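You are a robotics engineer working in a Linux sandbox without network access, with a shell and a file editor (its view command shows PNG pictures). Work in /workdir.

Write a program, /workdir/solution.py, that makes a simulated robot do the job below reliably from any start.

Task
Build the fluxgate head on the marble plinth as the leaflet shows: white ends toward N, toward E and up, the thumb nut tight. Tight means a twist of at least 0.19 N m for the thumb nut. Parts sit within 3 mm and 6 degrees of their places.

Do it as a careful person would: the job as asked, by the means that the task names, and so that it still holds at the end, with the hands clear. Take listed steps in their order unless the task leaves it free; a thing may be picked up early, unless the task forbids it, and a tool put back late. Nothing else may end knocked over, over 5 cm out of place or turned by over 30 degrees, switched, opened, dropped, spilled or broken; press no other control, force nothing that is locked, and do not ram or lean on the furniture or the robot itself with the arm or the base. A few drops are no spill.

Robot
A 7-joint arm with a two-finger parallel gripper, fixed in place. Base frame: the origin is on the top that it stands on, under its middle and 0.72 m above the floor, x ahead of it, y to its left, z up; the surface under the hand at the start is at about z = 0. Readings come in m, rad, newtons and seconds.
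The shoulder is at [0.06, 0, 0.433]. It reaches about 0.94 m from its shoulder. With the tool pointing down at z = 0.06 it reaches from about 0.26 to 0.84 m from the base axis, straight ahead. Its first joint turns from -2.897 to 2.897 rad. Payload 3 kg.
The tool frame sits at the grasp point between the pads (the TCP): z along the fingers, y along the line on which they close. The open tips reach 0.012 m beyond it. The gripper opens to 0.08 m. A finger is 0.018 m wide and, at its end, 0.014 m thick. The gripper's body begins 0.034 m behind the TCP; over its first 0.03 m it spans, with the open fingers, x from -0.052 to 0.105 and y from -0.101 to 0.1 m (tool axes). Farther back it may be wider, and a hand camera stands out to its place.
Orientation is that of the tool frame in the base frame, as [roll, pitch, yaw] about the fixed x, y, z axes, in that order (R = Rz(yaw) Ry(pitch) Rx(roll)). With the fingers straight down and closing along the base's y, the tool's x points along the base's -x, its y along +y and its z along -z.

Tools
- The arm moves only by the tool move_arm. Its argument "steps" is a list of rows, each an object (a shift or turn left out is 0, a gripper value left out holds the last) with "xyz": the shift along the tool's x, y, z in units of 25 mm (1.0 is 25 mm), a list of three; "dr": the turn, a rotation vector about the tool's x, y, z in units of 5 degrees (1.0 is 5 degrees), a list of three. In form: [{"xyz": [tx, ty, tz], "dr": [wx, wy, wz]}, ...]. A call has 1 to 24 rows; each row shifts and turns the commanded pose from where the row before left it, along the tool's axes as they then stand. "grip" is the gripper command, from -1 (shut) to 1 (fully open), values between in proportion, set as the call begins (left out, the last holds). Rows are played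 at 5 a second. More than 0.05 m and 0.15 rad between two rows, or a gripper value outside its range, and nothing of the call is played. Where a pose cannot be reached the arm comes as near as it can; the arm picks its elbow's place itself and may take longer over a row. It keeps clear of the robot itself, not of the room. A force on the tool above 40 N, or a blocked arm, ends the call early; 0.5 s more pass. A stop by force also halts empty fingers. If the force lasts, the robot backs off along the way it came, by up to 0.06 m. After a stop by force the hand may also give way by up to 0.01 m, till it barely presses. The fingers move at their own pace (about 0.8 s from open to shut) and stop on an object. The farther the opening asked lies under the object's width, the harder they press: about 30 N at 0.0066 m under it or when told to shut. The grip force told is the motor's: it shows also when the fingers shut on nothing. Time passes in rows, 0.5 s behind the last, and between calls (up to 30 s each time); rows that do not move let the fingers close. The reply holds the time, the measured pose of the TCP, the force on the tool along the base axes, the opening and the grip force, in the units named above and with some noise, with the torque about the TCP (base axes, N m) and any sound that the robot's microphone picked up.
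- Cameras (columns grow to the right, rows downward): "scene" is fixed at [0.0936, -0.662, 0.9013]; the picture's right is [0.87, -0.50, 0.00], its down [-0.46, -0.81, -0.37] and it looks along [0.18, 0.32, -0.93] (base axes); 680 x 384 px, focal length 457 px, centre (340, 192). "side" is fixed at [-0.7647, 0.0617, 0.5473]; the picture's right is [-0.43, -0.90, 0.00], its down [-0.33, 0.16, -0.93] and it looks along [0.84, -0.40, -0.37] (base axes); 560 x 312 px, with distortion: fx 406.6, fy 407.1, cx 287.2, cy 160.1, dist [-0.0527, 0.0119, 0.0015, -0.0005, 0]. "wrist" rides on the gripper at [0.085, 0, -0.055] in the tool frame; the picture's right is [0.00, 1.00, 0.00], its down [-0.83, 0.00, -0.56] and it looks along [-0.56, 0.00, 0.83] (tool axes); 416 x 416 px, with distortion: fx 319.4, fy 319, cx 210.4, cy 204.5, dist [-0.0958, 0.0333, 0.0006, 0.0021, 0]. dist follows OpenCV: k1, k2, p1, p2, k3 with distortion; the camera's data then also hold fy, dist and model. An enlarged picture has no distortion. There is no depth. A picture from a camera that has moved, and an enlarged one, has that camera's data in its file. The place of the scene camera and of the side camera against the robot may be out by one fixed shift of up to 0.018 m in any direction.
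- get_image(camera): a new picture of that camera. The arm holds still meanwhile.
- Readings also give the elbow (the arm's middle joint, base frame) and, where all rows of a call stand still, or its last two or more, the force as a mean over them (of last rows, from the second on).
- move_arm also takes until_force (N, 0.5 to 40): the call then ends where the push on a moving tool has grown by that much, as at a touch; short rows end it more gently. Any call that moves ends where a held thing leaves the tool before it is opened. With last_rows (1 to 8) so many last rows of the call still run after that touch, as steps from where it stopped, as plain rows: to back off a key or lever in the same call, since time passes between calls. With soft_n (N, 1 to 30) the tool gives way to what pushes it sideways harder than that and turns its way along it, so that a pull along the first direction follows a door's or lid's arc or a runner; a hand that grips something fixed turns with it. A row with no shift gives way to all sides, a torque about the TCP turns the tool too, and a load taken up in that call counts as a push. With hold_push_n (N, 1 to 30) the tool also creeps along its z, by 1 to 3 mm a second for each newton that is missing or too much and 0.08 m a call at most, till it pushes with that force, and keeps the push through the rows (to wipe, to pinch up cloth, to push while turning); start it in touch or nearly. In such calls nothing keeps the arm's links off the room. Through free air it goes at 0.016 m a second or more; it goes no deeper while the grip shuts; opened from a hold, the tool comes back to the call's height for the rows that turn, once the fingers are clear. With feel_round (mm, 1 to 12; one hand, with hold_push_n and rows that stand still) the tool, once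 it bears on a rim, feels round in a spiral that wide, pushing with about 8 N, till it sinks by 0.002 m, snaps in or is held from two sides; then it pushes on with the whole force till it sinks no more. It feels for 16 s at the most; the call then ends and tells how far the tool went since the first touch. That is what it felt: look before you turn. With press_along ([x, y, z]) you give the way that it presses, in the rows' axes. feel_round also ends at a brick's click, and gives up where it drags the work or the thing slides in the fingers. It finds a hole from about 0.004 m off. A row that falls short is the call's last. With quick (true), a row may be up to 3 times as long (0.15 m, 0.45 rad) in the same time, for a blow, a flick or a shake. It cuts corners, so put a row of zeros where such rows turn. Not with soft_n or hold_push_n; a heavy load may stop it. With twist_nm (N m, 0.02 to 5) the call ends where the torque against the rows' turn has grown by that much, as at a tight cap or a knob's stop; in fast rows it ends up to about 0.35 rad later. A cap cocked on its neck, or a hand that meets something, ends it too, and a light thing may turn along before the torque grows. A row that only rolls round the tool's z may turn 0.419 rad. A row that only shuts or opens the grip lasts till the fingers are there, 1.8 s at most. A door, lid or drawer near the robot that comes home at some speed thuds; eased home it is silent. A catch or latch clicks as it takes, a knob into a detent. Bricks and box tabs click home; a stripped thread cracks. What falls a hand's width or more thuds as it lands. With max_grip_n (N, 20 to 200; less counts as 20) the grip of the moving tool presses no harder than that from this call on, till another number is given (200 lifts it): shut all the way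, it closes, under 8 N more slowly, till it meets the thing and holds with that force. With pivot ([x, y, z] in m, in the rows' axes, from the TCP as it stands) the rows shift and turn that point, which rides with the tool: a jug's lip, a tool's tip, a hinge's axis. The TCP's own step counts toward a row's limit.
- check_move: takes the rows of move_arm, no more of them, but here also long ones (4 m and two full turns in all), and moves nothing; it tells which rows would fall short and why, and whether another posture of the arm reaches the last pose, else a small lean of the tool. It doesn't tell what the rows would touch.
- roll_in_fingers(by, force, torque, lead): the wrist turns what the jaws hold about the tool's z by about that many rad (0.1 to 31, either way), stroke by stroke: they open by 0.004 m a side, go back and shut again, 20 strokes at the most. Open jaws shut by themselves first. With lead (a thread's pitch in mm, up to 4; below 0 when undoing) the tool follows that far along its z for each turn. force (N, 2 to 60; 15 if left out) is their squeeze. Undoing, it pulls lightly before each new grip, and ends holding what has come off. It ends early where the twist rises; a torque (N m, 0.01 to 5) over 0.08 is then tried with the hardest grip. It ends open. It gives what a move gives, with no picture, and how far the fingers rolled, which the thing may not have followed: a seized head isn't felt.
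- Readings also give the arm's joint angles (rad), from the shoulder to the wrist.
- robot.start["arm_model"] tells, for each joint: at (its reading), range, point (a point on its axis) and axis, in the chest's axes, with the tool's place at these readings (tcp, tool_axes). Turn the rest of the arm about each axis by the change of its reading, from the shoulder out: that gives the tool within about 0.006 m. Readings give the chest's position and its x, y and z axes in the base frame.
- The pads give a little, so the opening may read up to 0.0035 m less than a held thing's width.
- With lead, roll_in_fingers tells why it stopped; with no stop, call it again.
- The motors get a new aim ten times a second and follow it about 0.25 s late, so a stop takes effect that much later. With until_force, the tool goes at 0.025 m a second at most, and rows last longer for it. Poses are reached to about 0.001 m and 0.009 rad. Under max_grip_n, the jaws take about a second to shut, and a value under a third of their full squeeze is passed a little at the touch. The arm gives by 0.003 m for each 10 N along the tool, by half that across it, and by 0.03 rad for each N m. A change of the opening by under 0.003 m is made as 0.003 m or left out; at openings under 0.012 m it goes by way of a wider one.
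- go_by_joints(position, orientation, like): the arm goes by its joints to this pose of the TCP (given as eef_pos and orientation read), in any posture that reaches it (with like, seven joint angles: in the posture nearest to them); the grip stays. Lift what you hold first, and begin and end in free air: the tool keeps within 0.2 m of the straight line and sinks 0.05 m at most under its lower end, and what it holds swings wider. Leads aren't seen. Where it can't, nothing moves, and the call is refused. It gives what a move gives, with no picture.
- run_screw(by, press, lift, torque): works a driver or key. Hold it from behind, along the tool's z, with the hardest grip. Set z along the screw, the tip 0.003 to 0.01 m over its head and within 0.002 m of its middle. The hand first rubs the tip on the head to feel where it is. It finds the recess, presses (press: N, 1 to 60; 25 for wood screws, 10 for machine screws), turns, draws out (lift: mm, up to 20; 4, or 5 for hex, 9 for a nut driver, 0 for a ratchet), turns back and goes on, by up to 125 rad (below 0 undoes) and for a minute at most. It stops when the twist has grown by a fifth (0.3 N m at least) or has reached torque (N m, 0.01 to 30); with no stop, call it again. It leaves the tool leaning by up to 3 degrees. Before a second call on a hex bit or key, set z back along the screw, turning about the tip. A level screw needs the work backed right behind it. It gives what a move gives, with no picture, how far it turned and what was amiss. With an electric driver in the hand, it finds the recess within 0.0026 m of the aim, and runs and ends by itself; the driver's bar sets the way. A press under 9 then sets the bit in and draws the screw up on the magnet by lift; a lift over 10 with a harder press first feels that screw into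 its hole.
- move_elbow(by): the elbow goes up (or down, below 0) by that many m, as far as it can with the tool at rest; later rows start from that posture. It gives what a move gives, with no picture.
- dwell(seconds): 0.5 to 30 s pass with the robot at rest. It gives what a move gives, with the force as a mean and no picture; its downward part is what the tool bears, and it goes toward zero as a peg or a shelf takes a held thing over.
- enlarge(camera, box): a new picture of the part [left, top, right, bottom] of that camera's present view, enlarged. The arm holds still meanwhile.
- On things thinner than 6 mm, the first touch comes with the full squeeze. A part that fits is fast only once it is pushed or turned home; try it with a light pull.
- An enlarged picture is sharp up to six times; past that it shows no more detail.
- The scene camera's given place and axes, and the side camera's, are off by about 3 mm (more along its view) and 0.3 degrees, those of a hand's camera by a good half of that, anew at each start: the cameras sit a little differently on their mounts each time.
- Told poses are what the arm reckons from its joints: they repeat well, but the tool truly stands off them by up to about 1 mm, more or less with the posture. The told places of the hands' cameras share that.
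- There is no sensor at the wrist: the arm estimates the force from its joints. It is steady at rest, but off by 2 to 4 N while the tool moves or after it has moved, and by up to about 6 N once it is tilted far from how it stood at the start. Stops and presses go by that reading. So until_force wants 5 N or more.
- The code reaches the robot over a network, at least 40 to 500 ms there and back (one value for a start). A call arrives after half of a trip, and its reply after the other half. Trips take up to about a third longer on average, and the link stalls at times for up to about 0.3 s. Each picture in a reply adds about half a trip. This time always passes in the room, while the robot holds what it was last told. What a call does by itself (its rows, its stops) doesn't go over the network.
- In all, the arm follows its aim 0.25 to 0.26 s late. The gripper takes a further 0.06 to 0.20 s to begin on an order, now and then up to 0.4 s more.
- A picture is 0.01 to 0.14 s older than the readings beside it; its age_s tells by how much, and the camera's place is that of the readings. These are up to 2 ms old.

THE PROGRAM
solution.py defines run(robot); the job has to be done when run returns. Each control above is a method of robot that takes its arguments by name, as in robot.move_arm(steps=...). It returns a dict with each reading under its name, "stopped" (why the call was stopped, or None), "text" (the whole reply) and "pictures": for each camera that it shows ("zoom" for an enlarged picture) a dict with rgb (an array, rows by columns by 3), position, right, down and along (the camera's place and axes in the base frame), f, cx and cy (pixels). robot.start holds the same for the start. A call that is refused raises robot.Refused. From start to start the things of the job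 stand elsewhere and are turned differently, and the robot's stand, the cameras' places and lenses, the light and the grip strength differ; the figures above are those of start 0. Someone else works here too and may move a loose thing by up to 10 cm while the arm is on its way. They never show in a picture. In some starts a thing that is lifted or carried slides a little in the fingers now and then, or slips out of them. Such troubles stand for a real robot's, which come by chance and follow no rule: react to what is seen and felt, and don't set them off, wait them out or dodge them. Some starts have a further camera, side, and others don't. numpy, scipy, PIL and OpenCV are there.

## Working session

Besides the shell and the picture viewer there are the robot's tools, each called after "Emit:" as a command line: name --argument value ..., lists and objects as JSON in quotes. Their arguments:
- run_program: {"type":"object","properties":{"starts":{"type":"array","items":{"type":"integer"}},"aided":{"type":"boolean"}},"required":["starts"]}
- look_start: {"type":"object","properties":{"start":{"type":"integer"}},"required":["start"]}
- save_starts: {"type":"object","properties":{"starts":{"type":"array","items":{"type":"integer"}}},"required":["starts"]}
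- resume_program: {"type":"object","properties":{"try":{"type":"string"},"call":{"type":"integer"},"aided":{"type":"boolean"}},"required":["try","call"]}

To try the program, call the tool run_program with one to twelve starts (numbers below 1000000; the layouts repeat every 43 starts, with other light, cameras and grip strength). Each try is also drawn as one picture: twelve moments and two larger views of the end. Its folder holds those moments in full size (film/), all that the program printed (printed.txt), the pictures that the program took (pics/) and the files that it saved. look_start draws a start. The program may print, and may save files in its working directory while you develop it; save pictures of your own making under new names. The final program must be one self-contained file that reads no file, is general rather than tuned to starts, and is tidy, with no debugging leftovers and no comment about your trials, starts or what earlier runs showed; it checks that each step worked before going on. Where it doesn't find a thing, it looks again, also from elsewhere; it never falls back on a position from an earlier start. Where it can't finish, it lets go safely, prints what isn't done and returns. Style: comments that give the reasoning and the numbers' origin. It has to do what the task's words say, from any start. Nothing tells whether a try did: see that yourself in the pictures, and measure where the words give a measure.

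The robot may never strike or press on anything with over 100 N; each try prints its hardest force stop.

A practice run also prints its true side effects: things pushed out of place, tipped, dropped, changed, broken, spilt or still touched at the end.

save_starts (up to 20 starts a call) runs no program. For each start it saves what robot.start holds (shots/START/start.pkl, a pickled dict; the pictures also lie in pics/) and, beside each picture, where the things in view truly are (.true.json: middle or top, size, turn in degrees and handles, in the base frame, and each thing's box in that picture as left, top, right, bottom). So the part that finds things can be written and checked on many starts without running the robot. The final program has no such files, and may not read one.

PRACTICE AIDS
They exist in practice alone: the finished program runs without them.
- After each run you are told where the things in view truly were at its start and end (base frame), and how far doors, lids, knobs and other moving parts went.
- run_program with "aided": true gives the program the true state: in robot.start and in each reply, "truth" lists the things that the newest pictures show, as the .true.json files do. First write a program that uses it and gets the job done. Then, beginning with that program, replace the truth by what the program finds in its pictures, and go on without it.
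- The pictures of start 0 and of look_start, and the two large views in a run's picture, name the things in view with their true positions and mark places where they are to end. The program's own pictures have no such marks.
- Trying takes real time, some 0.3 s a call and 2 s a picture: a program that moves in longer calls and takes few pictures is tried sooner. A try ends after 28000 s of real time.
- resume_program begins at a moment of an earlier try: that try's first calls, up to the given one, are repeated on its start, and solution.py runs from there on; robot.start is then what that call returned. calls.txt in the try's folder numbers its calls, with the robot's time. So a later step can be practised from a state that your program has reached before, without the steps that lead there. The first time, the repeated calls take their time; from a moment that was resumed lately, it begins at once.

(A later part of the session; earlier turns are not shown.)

Emit:
run_program --starts '[3,12,9,10,6,15,16,17,18,19,50,56]' --aided false

```text
start 3: the program ran to its end; ended at 590 s after 229 calls; force stops 0; side effects: none; picture: runs/020_start3/film.png
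truly, at the start (base frame, m): marble plinth middle [0.585, -0.056, 0.05], turned -18.0 degrees; fluxgate sensor middle [0.498, 0.152, 0.008], turned 52.0 degrees; fluxgate sensor middle [0.339, 0.109, 0.008], turned -60.0 degrees; fluxgate sensor middle [0.768, 0.179, 0.043], turned -6.0 degrees; clamp strap middle [0.894, 0.077, 0.019], turned 108.0 degrees; thumb nut middle [0.632, 0.126, 0.007], turned 68.0 degrees; sensor block middle [0.768, 0.179, 0.01], turned -6.0 degrees
truly, at the end (base frame, m): marble plinth middle [0.585, -0.056, 0.05], turned -18.0 degrees; fluxgate sensor middle [0.585, -0.056, 0.052], turned 72.0 degrees; fluxgate sensor middle [0.585, -0.056, 0.069], turned -18.0 degrees; fluxgate sensor middle [0.628, -0.035, 0.082], turned -24.0 degrees; clamp strap middle [0.587, -0.055, 0.082], turned 26.0 degrees; thumb nut middle [0.542, -0.077, 0.093], turned 44.0 degrees; sensor block middle [0.768, 0.179, 0.01], turned -6.0 degrees; strap rest middle [0.9, 0.077, 0.007], turned 109.0 degrees
Once more: the clamp strap does not sit square in the fingers.
set_aside ===   real 368s
find === clamp strap  real 404s
feel_round t=386.2 [544.1, -77.4, 107.0] yaw -169.2 tilt 0.2 F=[-1.0, -1.1, 1.5] w=0.0245 stopped in row 5: it sank and bears again, or is held from two sides; the commanded pose is now the measured o
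The head is built and the thumb nut is tight.
real 998s

start 12: the program ran to its end; ended at 556 s after 215 calls; force stops 0; side effects: none; picture: runs/020_start12/film.png
truly, at the start (base frame, m): marble plinth middle [0.376, 0.406, 0.05], turned -77.0 degrees; fluxgate sensor middle [0.236, 0.329, 0.008], turned 158.0 degrees; fluxgate sensor middle [0.329, 0.148, 0.008], turned -158.0 degrees; fluxgate sensor middle [0.536, 0.477, 0.043], turned 43.0 degrees; clamp strap middle [0.652, 0.455, 0.019], turned 146.0 degrees; thumb nut middle [0.595, 0.596, 0.007], turned 162.0 degrees; sensor block middle [0.536, 0.477, 0.01], turned 43.0 degrees; strap rest middle [0.654, 0.454, 0.007], turned 146.0 degrees; leaflet middle [0.185, 0.549, 0.133], turned 34.0 degrees
truly, at the end (base frame, m): marble plinth middle [0.375, 0.406, 0.05], turned -77.0 degrees; fluxgate sensor middle [0.375, 0.406, 0.052], turned 13.0 degrees; fluxgate sensor middle [0.375, 0.406, 0.069], turned -77.0 degrees; fluxgate sensor middle [0.416, 0.381, 0.082], turned 41.0 degrees; clamp strap middle [0.377, 0.404, 0.082], turned -33.0 degrees; thumb nut middle [0.334, 0.431, 0.093], turned -67.0 degrees; leaflet middle [0.185, 0.549, 0.133], turned 34.0 degrees; sensor block middle [0.536, 0.477, 0.01], turned 43.0 degrees; strap rest middle [0.654, 0.454, 0.007], turned 146.0 degrees
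set_aside ===   real 436s
feel_round t=359.7 [334.9, 432.4, 106.5] yaw -48.0 tilt 1.1 F=[-0.7, -1.2, 1.5] w=0.0248 stopped in row 5: it sank and bears again, or is held from two sides; the commanded pose is now the measured o
The head is built and the thumb nut is tight.
real 916s

start 9: the program ran to its end; ended at 604 s after 232 calls; force stops 0; side effects: none; picture: runs/020_start9/film.png
truly, at the start (base frame, m): marble plinth middle [0.27, -0.275, 0.05], turned -123.0 degrees; fluxgate sensor middle [0.131, -0.178, 0.008], turned -36.0 degrees; fluxgate sensor middle [0.011, -0.238, 0.008], turned -125.0 degrees; fluxgate sensor middle [0.461, -0.321, 0.043], turned -39.0 degrees; clamp strap middle [0.374, -0.491, 0.019], turned 44.0 degrees; thumb nut middle [0.248, -0.11, 0.007], turned 87.0 degrees
truly, at the end (base frame, m): marble plinth middle [0.27, -0.274, 0.05], turned -123.0 degrees; fluxgate sensor middle [0.269, -0.274, 0.052], turned -32.0 degrees; fluxgate sensor middle [0.27, -0.274, 0.069], turned -123.0 degrees; fluxgate sensor middle [0.28, -0.322, 0.082], turned -60.0 degrees; clamp strap middle [0.27, -0.276, 0.082], turned -78.0 degrees; thumb nut middle [0.259, -0.227, 0.093], turned -76.0 degrees; leaflet middle [0.477, -0.106, 0.133], turned -41.0 degrees; sensor block middle [0.461, -0.321, 0.01], turned -39.0 degrees; strap rest middle [0.372, -0.492, 0.007], turned 44.0 degrees
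set_aside ===   real 157s
set_aside ===   real 556s
The head is built and the thumb nut is tight.
real 1007s

start 10: the program ran to its end; ended at 573 s after 215 calls; force stops 0; side effects: none; picture: runs/020_start10/film.png
truly, at the start (base frame, m): marble plinth middle [0.29, -0.297, 0.05], turned -46.0 degrees; fluxgate sensor middle [0.201, -0.098, 0.008], turned -162.0 degrees; fluxgate sensor middle [0.141, -0.254, 0.008], turned -123.0 degrees; fluxgate sensor middle [0.459, -0.299, 0.043], turned -16.0 degrees; clamp strap middle [0.572, -0.33, 0.019], turned 46.0 degrees; thumb nut middle [0.407, -0.395, 0.007], turned 94.0 degrees; leaflet middle [0.452, -0.04, 0.133], turned -33.0 degrees; sensor block middle [0.459, -0.299, 0.01], turned -16.0 degrees; strap rest middle [0.571, -0.331, 0.007], turned 46.0 degrees
truly, at the end (base frame, m): marble plinth middle [0.29, -0.296, 0.05], turned -46.0 degrees; fluxgate sensor middle [0.289, -0.296, 0.052], turned 44.0 degrees; fluxgate sensor middle [0.289, -0.296, 0.069], turned -46.0 degrees; fluxgate sensor middle [0.338, -0.297, 0.082], turned -32.0 degrees; clamp strap middle [0.292, -0.297, 0.082], turned -1.0 degrees; thumb nut middle [0.242, -0.295, 0.093], turned 62.0 degrees; sensor block middle [0.459, -0.3, 0.01], turned -16.0 degrees; leaflet middle [0.452, -0.04, 0.133], turned -33.0 degrees; strap rest middle [0.571, -0.331, 0.007], turned 46.0 degrees
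set_aside ===   real 177s
feel_round t=168.8 [289.2, -297.2, 56.4] yaw 43.8 tilt 2.1 F=[-1.1, 0.8, 4.5] w=0.0129 stopped in row 5: it sank and bears again, or is held from two sides; the commanded pose is now the measured o
feel_round t=236.5 [298.1, -305.9, 74.0] yaw 133.9 tilt 0.6 F=[0.7, 1.5, 0.3] w=0.0129 stopped in row 5: it sank and bears again, or is held from two sides; the commanded pose is now the measured o
The head is built and the thumb nut is tight.
real 969s

start 6: the program ran to its end; ended at 463 s after 203 calls; force stops 0; side effects: none; picture: runs/020_start6/film.png
truly, at the start (base frame, m): marble plinth middle [0.467, -0.044, 0.05], turned 1.0 degrees; fluxgate sensor middle [0.33, -0.184, 0.008], turned 151.0 degrees; fluxgate sensor middle [0.275, -0.03, 0.008], turned 43.0 degrees; fluxgate sensor middle [0.603, 0.097, 0.043], turned 7.0 degrees; clamp strap middle [0.659, -0.16, 0.019], turned 67.0 degrees; thumb nut middle [0.586, 0.029, 0.007], turned -36.0 degrees; leaflet middle [0.485, 0.246, 0.133], turned -1.0 degrees; sensor block middle [0.603, 0.097, 0.01], turned 7.0 degrees
truly, at the end (base frame, m): marble plinth middle [0.467, -0.044, 0.05], turned 1.0 degrees; fluxgate sensor middle [0.467, -0.044, 0.052], turned 91.0 degrees; fluxgate sensor middle [0.467, -0.044, 0.069], turned 1.0 degrees; fluxgate sensor middle [0.501, -0.01, 0.082], turned -6.0 degrees; clamp strap middle [0.469, -0.043, 0.082], turned 46.0 degrees; thumb nut middle [0.433, -0.079, 0.093], turned -66.0 degrees; sensor block middle [0.603, 0.097, 0.01], turned 7.0 degrees; strap rest middle [0.658, -0.162, 0.007], turned 67.0 degrees; leaflet middle [0.485, 0.246, 0.133], turned -1.0 degrees
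Once more: the green sensor has moved.
find === green sensor  real 207s
The head is built and the thumb nut is tight.
real 834s

start 15: the program ran to its end; ended at 509 s after 211 calls; force stops 0; side effects: none; picture: runs/020_start15/film.png
truly, at the start (base frame, m): marble plinth middle [0.458, 0.008, 0.05], turned -142.0 degrees; fluxgate sensor middle [0.512, 0.152, 0.008], turned 169.0 degrees; fluxgate sensor middle [0.342, 0.249, 0.008], turned 176.0 degrees; fluxgate sensor middle [0.614, 0.134, 0.043], turned -18.0 degrees; clamp strap middle [0.751, 0.17, 0.019], turned 111.0 degrees; thumb nut middle [0.469, 0.214, 0.007], turned -84.0 degrees; leaflet middle [0.505, 0.415, 0.133], turned -5.0 degrees; sensor block middle [0.614, 0.134, 0.01], turned -18.0 degrees; strap rest middle [0.751, 0.168, 0.007], turned 111.0 degrees
truly, at the end (base frame, m): marble plinth middle [0.458, 0.008, 0.05], turned -142.0 degrees; fluxgate sensor middle [0.458, 0.009, 0.052], turned -52.0 degrees; fluxgate sensor middle [0.458, 0.008, 0.069], turned -142.0 degrees; fluxgate sensor middle [0.452, -0.039, 0.082], turned -42.0 degrees; clamp strap middle [0.458, 0.006, 0.082], turned -97.0 degrees; thumb nut middle [0.464, 0.056, 0.093], turned -98.0 degrees; sensor block middle [0.614, 0.134, 0.01], turned -18.0 degrees; strap rest middle [0.751, 0.168, 0.007], turned 111.0 degrees; leaflet middle [0.505, 0.415, 0.133], turned -5.0 degrees
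Once more: the green sensor has moved.
find === green sensor  real 185s
feel_round t=330.1 [464.2, 55.8, 107.4] yaw -98.1 tilt 0.3 F=[0.5, 0.3, 2.0] w=0.0246 stopped in row 5: it sank and bears again, or is held from two sides; the commanded pose is now the measured o
The head is built and the thumb nut is tight.
real 853s

start 16: the program ran to its end; ended at 554 s after 197 calls; force stops 0; side effects: none; picture: runs/020_start16/film.png
truly, at the start (base frame, m): marble plinth middle [0.19, -0.449, 0.05], turned 130.0 degrees; fluxgate sensor middle [-0.021, -0.369, 0.008], turned 166.0 degrees; fluxgate sensor middle [0.077, -0.305, 0.008], turned 63.0 degrees; fluxgate sensor middle [0.293, -0.547, 0.043], turned -71.0 degrees; clamp strap middle [0.181, -0.651, 0.019], turned 12.0 degrees; thumb nut middle [0.392, -0.621, 0.007], turned 16.0 degrees
truly, at the end (base frame, m): marble plinth middle [0.19, -0.449, 0.05], turned 130.0 degrees; fluxgate sensor middle [0.19, -0.449, 0.052], turned -140.0 degrees; fluxgate sensor middle [0.19, -0.449, 0.069], turned 129.0 degrees; fluxgate sensor middle [0.142, -0.444, 0.082], turned -95.0 degrees; clamp strap middle [0.188, -0.448, 0.082], turned 174.0 degrees; thumb nut middle [0.238, -0.453, 0.093], turned -3.0 degrees; sensor block middle [0.293, -0.547, 0.01], turned -71.0 degrees; leaflet middle [0.339, -0.228, 0.133], turned -65.0 degrees; strap rest middle [0.179, -0.651, 0.007], turned 12.0 degrees
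feel_round t=226.4 [142.3, -440.8, 109.6] yaw 115.5 tilt 0.7 F=[1.0, -0.3, 6.3] w=0.016 
find === clamp strap  real 379s
feel_round t=371.0 [235.4, -452.5, 107.7] yaw 174.0 tilt 0.1 F=[0.7, -1.2, -1.1] w=0.0245 stopped in row 5: it sank and bears again, or is held from two sides; the commanded pose is now the measured o
The head is built and the thumb nut is tight.
real 916s

start 17: the program ran to its end; ended at 562 s after 208 calls; force stops 0; side effects: none; picture: runs/020_start17/film.png
truly, at the start (base frame, m): marble plinth middle [0.244, -0.273, 0.05], turned -77.0 degrees; fluxgate sensor middle [0.016, -0.248, 0.008], turned 78.0 degrees; fluxgate sensor middle [0.131, -0.372, 0.008], turned -38.0 degrees; fluxgate sensor middle [0.363, -0.413, 0.043], turned -34.0 degrees; clamp strap middle [0.437, -0.34, 0.019], turned 43.0 degrees; thumb nut middle [0.299, -0.46, 0.007], turned 125.0 degrees; sensor block middle [0.363, -0.413, 0.01], turned -34.0 degrees; strap rest middle [0.435, -0.341, 0.007], turned 43.0 degrees; leaflet middle [0.48, -0.105, 0.133], turned -38.0 degrees
truly, at the end (base frame, m): marble plinth middle [0.244, -0.272, 0.05], turned -78.0 degrees; fluxgate sensor middle [0.244, -0.272, 0.052], turned 13.0 degrees; fluxgate sensor middle [0.244, -0.273, 0.069], turned -77.0 degrees; fluxgate sensor middle [0.285, -0.298, 0.082], turned -38.0 degrees; clamp strap middle [0.246, -0.274, 0.082], turned -32.0 degrees; thumb nut middle [0.204, -0.247, 0.093], turned 107.0 degrees; sensor block middle [0.363, -0.412, 0.01], turned -34.0 degrees; strap rest middle [0.435, -0.341, 0.007], turned 43.0 degrees; leaflet middle [0.48, -0.105, 0.133], turned -38.0 degrees
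Once more: the red sensor has moved.
find === red sensor  real 133s
feel_round t=368.8 [203.3, -247.2, 106.9] yaw 131.9 tilt 0.6 F=[-3.5, -0.2, 1.5] w=0.0246 stopped in row 5: it sank and bears again, or is held from two sides; the commanded pose is now the measured o
The head is built and the thumb nut is tight.
real 979s

start 18: the program ran to its end; ended at 459 s after 195 calls; force stops 0; side effects: none; picture: runs/020_start18/film.png
truly, at the start (base frame, m): marble plinth middle [0.533, 0.069, 0.05], turned 3.0 degrees; fluxgate sensor middle [0.368, 0.124, 0.008], turned -94.0 degrees; fluxgate sensor middle [0.461, 0.237, 0.008], turned -143.0 degrees; fluxgate sensor middle [0.644, 0.224, 0.043], turned -21.0 degrees; clamp strap middle [0.753, 0.236, 0.019], turned 77.0 degrees; thumb nut middle [0.26, 0.11, 0.007], turned -177.0 degrees; sensor block middle [0.644, 0.224, 0.01], turned -21.0 degrees
truly, at the end (base frame, m): marble plinth middle [0.533, 0.069, 0.05], turned 2.0 degrees; fluxgate sensor middle [0.533, 0.069, 0.052], turned 93.0 degrees; fluxgate sensor middle [0.533, 0.069, 0.069], turned 3.0 degrees; fluxgate sensor middle [0.565, 0.104, 0.082], turned -34.0 degrees; clamp strap middle [0.534, 0.071, 0.082], turned 48.0 degrees; thumb nut middle [0.5, 0.034, 0.093], turned 64.0 degrees; sensor block middle [0.643, 0.224, 0.01], turned -21.0 degrees; strap rest middle [0.753, 0.234, 0.007], turned 77.0 degrees; leaflet middle [0.311, 0.412, 0.133], turned 1.0 degrees
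The head is built and the thumb nut is tight.
real 822s

start 19: the program ran to its end; ended at 522 s after 191 calls; force stops 0; side effects: none; picture: runs/020_start19/film.png
truly, at the start (base frame, m): marble plinth middle [0.359, -0.261, 0.05], turned -33.0 degrees; fluxgate sensor middle [0.22, -0.47, 0.008], turned -16.0 degrees; fluxgate sensor middle [0.207, -0.396, 0.008], turned 153.0 degrees; fluxgate sensor middle [0.481, -0.365, 0.043], turned -9.0 degrees; clamp strap middle [0.573, -0.401, 0.019], turned 34.0 degrees; thumb nut middle [0.49, -0.473, 0.007], turned 130.0 degrees; leaflet middle [0.402, -0.027, 0.133], turned -29.0 degrees; sensor block middle [0.481, -0.365, 0.01], turned -9.0 degrees; strap rest middle [0.572, -0.402, 0.007], turned 34.0 degrees
truly, at the end (base frame, m): marble plinth middle [0.359, -0.26, 0.05], turned -33.0 degrees; fluxgate sensor middle [0.359, -0.26, 0.052], turned 56.0 degrees; fluxgate sensor middle [0.359, -0.26, 0.069], turned -33.0 degrees; fluxgate sensor middle [0.406, -0.25, 0.082], turned -13.0 degrees; clamp strap middle [0.362, -0.26, 0.082], turned 12.0 degrees; thumb nut middle [0.312, -0.27, 0.093], turned 130.0 degrees; sensor block middle [0.481, -0.365, 0.01], turned -9.0 degrees; leaflet middle [0.402, -0.027, 0.133], turned -29.0 degrees; strap rest middle [0.572, -0.402, 0.007], turned 34.0 degrees
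The head is built and the thumb nut is tight.
real 967s

start 50: the program ran to its end; ended at 683 s after 273 calls; force stops 0; side effects: none; picture: runs/020_start50/film.png
truly, at the start (base frame, m): marble plinth middle [0.349, -0.37, 0.05], turned -177.0 degrees; fluxgate sensor middle [0.3, -0.211, 0.008], turned 174.0 degrees; fluxgate sensor middle [0.192, -0.349, 0.008], turned -150.0 degrees; fluxgate sensor middle [0.54, -0.217, 0.043], turned 1.0 degrees; clamp strap middle [0.638, -0.267, 0.019], turned 100.0 degrees; thumb nut middle [0.229, -0.141, 0.007], turned -179.0 degrees; leaflet middle [0.408, 0.028, 0.133], turned -16.0 degrees; sensor block middle [0.54, -0.217, 0.01], turned 1.0 degrees; strap rest middle [0.638, -0.269, 0.007], turned 100.0 degrees
truly, at the end (base frame, m): marble plinth middle [0.349, -0.37, 0.05], turned -177.0 degrees; fluxgate sensor middle [0.349, -0.37, 0.052], turned -86.0 degrees; fluxgate sensor middle [0.349, -0.37, 0.069], turned -177.0 degrees; fluxgate sensor middle [0.317, -0.406, 0.082], turned -26.0 degrees; clamp strap middle [0.347, -0.371, 0.082], turned -131.0 degrees; thumb nut middle [0.381, -0.334, 0.093], turned 97.0 degrees; sensor block middle [0.54, -0.217, 0.01], turned 1.0 degrees; strap rest middle [0.638, -0.269, 0.007], turned 100.0 degrees; leaflet middle [0.408, 0.028, 0.133], turned -16.0 degrees
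feel_round t=187.2 [316.0, -405.8, 110.2] yaw 152.4 tilt 0.6 F=[0.0, -2.2, 1.8] w=0.0161 stopped in row 5: it sank and bears again, or is held from two sides; the commanded pose is now the measured o
Once more: the arm did not get there: the held thing left the tool; the commanded pose is now the measured one.
find === thumb nut  real 486s
play err [0.7, -0.2, 0.3] t=328.9 [308.0, -194.8, 160.3] yaw 135.0 tilt 0.2 F=[-0.7, -1.3, 0.9] w=0.0 stopped in row 3: the held thing left the tool; the commanded pose is now the measured one HEARD t
Once more: the hand did not get through: stopped in row 3: the held thing left the tool; the commanded pose is now the measured one.
find === thumb nut  real 568s
Once more: the thumb nut has moved.
find === thumb nut  real 621s
Once more: the hand did not get through: stopped in row 7: the held thing left the tool; the commanded pose is now the measured one.
find === thumb nut  real 675s
feel_round t=464.0 [380.2, -333.0, 107.3] yaw 92.7 tilt 0.1 F=[0.9, -2.8, 1.7] w=0.0245 stopped in row 5: it sank and bears again, or is held from two sides; the commanded pose is now the measured o
The head is built and the thumb nut is tight.
real 1165s

start 56: the program ran to its end; ended at 538 s after 211 calls; force stops 0; side effects: none; picture: runs/020_start56/film.png
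truly, at the start (base frame, m): marble plinth middle [0.224, -0.444, 0.05], turned 88.0 degrees; fluxgate sensor middle [0.391, -0.333, 0.008], turned 116.0 degrees; fluxgate sensor middle [0.041, -0.333, 0.008], turned -98.0 degrees; fluxgate sensor middle [0.352, -0.538, 0.043], turned -45.0 degrees; clamp strap middle [0.483, -0.55, 0.019], turned 13.0 degrees; thumb nut middle [0.388, -0.625, 0.007], turned -74.0 degrees; sensor block middle [0.352, -0.538, 0.01], turned -45.0 degrees; leaflet middle [0.45, -0.168, 0.133], turned -55.0 degrees; strap rest middle [0.481, -0.55, 0.007], turned 13.0 degrees
truly, at the end (base frame, m): marble plinth middle [0.223, -0.442, 0.05], turned 88.0 degrees; fluxgate sensor middle [0.223, -0.442, 0.052], turned 178.0 degrees; fluxgate sensor middle [0.223, -0.442, 0.069], turned 89.0 degrees; fluxgate sensor middle [0.19, -0.407, 0.082], turned -62.0 degrees; clamp strap middle [0.222, -0.441, 0.082], turned 134.0 degrees; thumb nut middle [0.256, -0.477, 0.093], turned -100.0 degrees; sensor block middle [0.352, -0.538, 0.01], turned -45.0 degrees; strap rest middle [0.481, -0.55, 0.007], turned 13.0 degrees; leaflet middle [0.45, -0.168, 0.133], turned -55.0 degrees
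set_aside ===   real 167s
feel_round t=214.0 [222.9, -443.3, 73.0] yaw -91.6 tilt 1.1 F=[0.2, 4.9, 10.0] w=0.0129 
The head is built and the thumb nut is tight.
real 902s
```

```bash
cd /workdir && awk '/install === clamp/{f=1} f' runs/020_start50/trace.txt | grep -v "^candidates\|spot_plinth\|can_follow\|plinth share" | sed 's/; the commanded pose is now the measured one//; s/F=\[[^]]*\]//; s/err \[[^]]*\]//; s/dq [^]]*\]//' | cut -c1-175 | head -72
```

```text
install === clamp strap  real 388s
choose thumb nut cost 0.4 [227.1, -140.5, 15.9] yaw -30.0 tilt 6.0 x 0 o 0.04
swing  t=251.7 [285.4, -186.1, 160.2] yaw -30.1 tilt 6.1  w=0.031 
swing  t=253.1 [259.7, -165.1, 90.2] yaw -30.2 tilt 5.9  w=0.031 
   fit#46 thumb nut share 0.90 [228.7, -140.6, 0.1] yaw -0.5 tilt 0.0 d [1.7, -0.1, 0.1]
choose thumb nut cost 0.4 [228.7, -140.6, 16.0] yaw -30.0 tilt 6.0 x -0 o 0.04
open_to 0.040 f=0.0 t=259.9 [259.7, -165.2, 90.3] yaw -30.2 tilt 5.9  w=0.04 
play  t=263.0 [231.9, -141.8, 42.3] yaw -29.7 tilt 6.0  w=0.04 
   fit#47 thumb nut share 0.91 [229.5, -140.9, 0.2] yaw 0.1 tilt 0.0 d [0.8, -0.4, 0.1]
play  t=265.5 [231.3, -142.2, 37.2] yaw -30.3 tilt 6.0  w=0.04 
play  t=267.8 [229.3, -140.9, 16.1] yaw -29.7 tilt 5.7  w=0.04 
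open_to 0.000 f=31.1 t=269.7 [229.2, -140.9, 16.1] yaw -29.7 tilt 5.7  w=0.0251 
play  t=272.0 [261.2, -164.8, 90.1] yaw -30.2 tilt 6.3  w=0.0251 
   fit#48 thumb nut share 0.95 [260.7, -164.7, 74.3] yaw 150.3 tilt 2.2 d [-0.5, 0.0, 0.2]
sight_load held [1.5, 0.19, 15.71] x [-0.997, 0.008, 0.071] z [-0.071, -0.004, -0.997]
pick === thumb nut  real 435s
play  t=277.3 [285.4, -184.5, 160.5] yaw -30.2 tilt 6.3  w=0.0251 
!! swing: the arm did not get there: the held thing left the tool
Once more: the arm did not get there: the held thing left the tool.
play  t=281.2 [304.2, -188.6, 190.8] yaw -34.5 tilt 6.3  w=0.0 
swing  t=287.3 [-222.0, -311.9, 340.2] yaw 47.7 tilt 0.3  w=0.0 
choose thumb nut cost 0.0 [296.7, -186.5, 15.0] yaw 135.0 tilt 0.0 x 0 o 0.04
swing  t=300.4 [306.8, -194.6, 160.0] yaw 135.0 tilt 0.1  w=0.0 
swing  t=301.8 [297.1, -186.5, 89.5] yaw 135.0 tilt 0.1  w=0.0 
   fit#50 thumb nut share 0.89 [296.5, -186.8, 0.0] yaw 1.0 tilt 0.0 d [-0.1, -0.3, 0.0]
find === thumb nut  real 486s
choose thumb nut cost 0.0 [296.5, -186.8, 15.0] yaw 135.0 tilt 0.0 x 0 o 0.04
open_to 0.040 f=0.2 t=313.0 [297.1, -186.6, 89.6] yaw 135.0 tilt 0.1  w=0.04 
play  t=315.6 [295.6, -186.7, 41.4] yaw 135.0 tilt 0.1  w=0.04 
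   fit#51 thumb nut share 0.92 [296.4, -186.4, 0.1] yaw -0.9 tilt 0.0 d [-0.1, 0.4, 0.1]
play  t=318.1 [296.6, -186.0, 36.6] yaw 135.0 tilt 0.5  w=0.04 
play  t=320.4 [296.4, -187.4, 15.7] yaw 135.0 tilt 0.1  w=0.04 
open_to 0.000 f=30.9 t=322.1 [296.3, -187.4, 15.6] yaw 135.0 tilt 0.1  w=0.0251 
play  t=324.2 [296.2, -185.8, 89.5] yaw 135.0 tilt 0.1  w=0.0251 
   fit#52 thumb nut share 0.93 [295.1, -185.2, 74.6] yaw -44.5 tilt 1.2 d [-0.7, 0.3, 0.6]
sight_load held [1.37, -0.3, 14.93] x [-1.0, 0.009, -0.018] z [0.018, 0.005, -1.0]
pick === thumb nut  real 526s
play  t=328.9 [308.0, -194.8, 160.3] yaw 135.0 tilt 0.2  w=0.0 stopped in row 3: the held thing left the tool HEARD thud
!! seat: the hand did not get through: stopped in row 3: the held thing left the tool
Once more: the hand did not get through: stopped in row 3: the held thing left the tool.
play  t=331.4 [307.5, -194.4, 190.1] yaw 135.0 tilt 0.1  w=0.0 
play  t=332.3 [312.7, -198.1, 190.4] yaw 135.0 tilt 0.1  w=0.0 
swing  t=336.6 [-222.0, -311.8, 340.1] yaw 48.2 tilt 0.2  w=0.0 
choose thumb nut cost 0.0 [303.3, -192.1, 15.0] yaw 135.0 tilt 0.0 x 0 o 0.04
swing  t=348.2 [307.3, -194.8, 159.8] yaw 134.9 tilt 0.0  w=0.0 
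swing  t=349.7 [303.5, -192.1, 89.3] yaw 134.8 tilt 0.0  w=0.0 
   fit#54 thumb nut share 0.90 [303.5, -192.1, 0.0] yaw 33.0 tilt 0.0 d [0.2, -0.1, 0.0]
find === thumb nut  real 568s
choose thumb nut cost 0.0 [303.5, -192.1, 15.0] yaw 135.0 tilt 0.0 x 0 o 0.04
open_to 0.040 f=0.0 t=359.8 [303.4, -192.0, 89.5] yaw 134.8 tilt 0.0  w=0.04 
play  t=362.4 [303.8, -192.0, 41.2] yaw 135.4 tilt 0.1  w=0.04 
   fit#55 thumb nut share 0.01 [300.5, -189.9, 0.0] yaw 33.0 tilt 0.0 d [-3.0, 2.3, -0.0]
   fit#56 thumb nut share 0.00 [303.5, -192.1, 0.0] yaw 33.0 tilt 0.0 d [0.0, 0.0, 0.0]
   fit#57 thumb nut share 1.00 [382.0, -224.9, 0.0] yaw -149.6 tilt 0.0 d [-3.4, 4.8, 0.0]
play  t=365.5 [303.3, -192.1, 90.1] yaw 134.8 tilt 0.0  w=0.04 
!! pick: the thumb nut has moved
Once more: the thumb nut has moved.
play  t=368.0 [306.1, -194.7, 160.6] yaw 134.9 tilt 0.0  w=0.04 
swing  t=372.4 [-221.8, -311.8, 340.3] yaw 48.1 tilt 0.1  w=0.04 
choose thumb nut cost 0.0 [380.7, -223.9, 15.0] yaw 105.0 tilt 0.0 x -0 o 0.04
swing  t=383.6 [380.7, -223.8, 160.2] yaw 104.8 tilt 0.3  w=0.04 
swing  t=384.9 [380.9, -224.3, 89.6] yaw 104.9 tilt 0.1  w=0.04 
   fit#59 thumb nut share 0.88 [381.1, -224.2, 0.0] yaw 2.2 tilt 0.0 d [0.3, -0.3, 0.0]
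find === thumb nut  real 621s
choose thumb nut cost 0.0 [381.1, -224.2, 15.0] yaw 105.0 tilt 0.0 x 0 o 0.04
open_to 0.040 f=0.1 t=393.6 [381.0, -224.3, 89.9] yaw 104.9 tilt 0.1  w=0.04 
play  t=396.3 [380.6, -223.9, 41.3] yaw 104.8 tilt 0.1  w=0.04 
   fit#60 thumb nut share 0.95 [381.2, -224.0, 0.2] yaw 4.3 tilt 0.0 d [0.1, 0.3, 0.1]
play  t=398.8 [381.3, -224.4, 37.0] yaw 105.3 tilt 0.1  w=0.04 
play  t=401.1 [381.6, -224.0, 14.7] yaw 105.0 tilt 0.2  w=0.04 
open_to 0.000 f=30.5 t=402.8 [381.6, -223.9, 14.7] yaw 105.0 tilt 0.3  w=0.0251 
play  t=405.1 [380.5, -223.7, 90.2] yaw 105.0 tilt 0.2  w=0.0 stopped in row 7: the held thing left the tool
```

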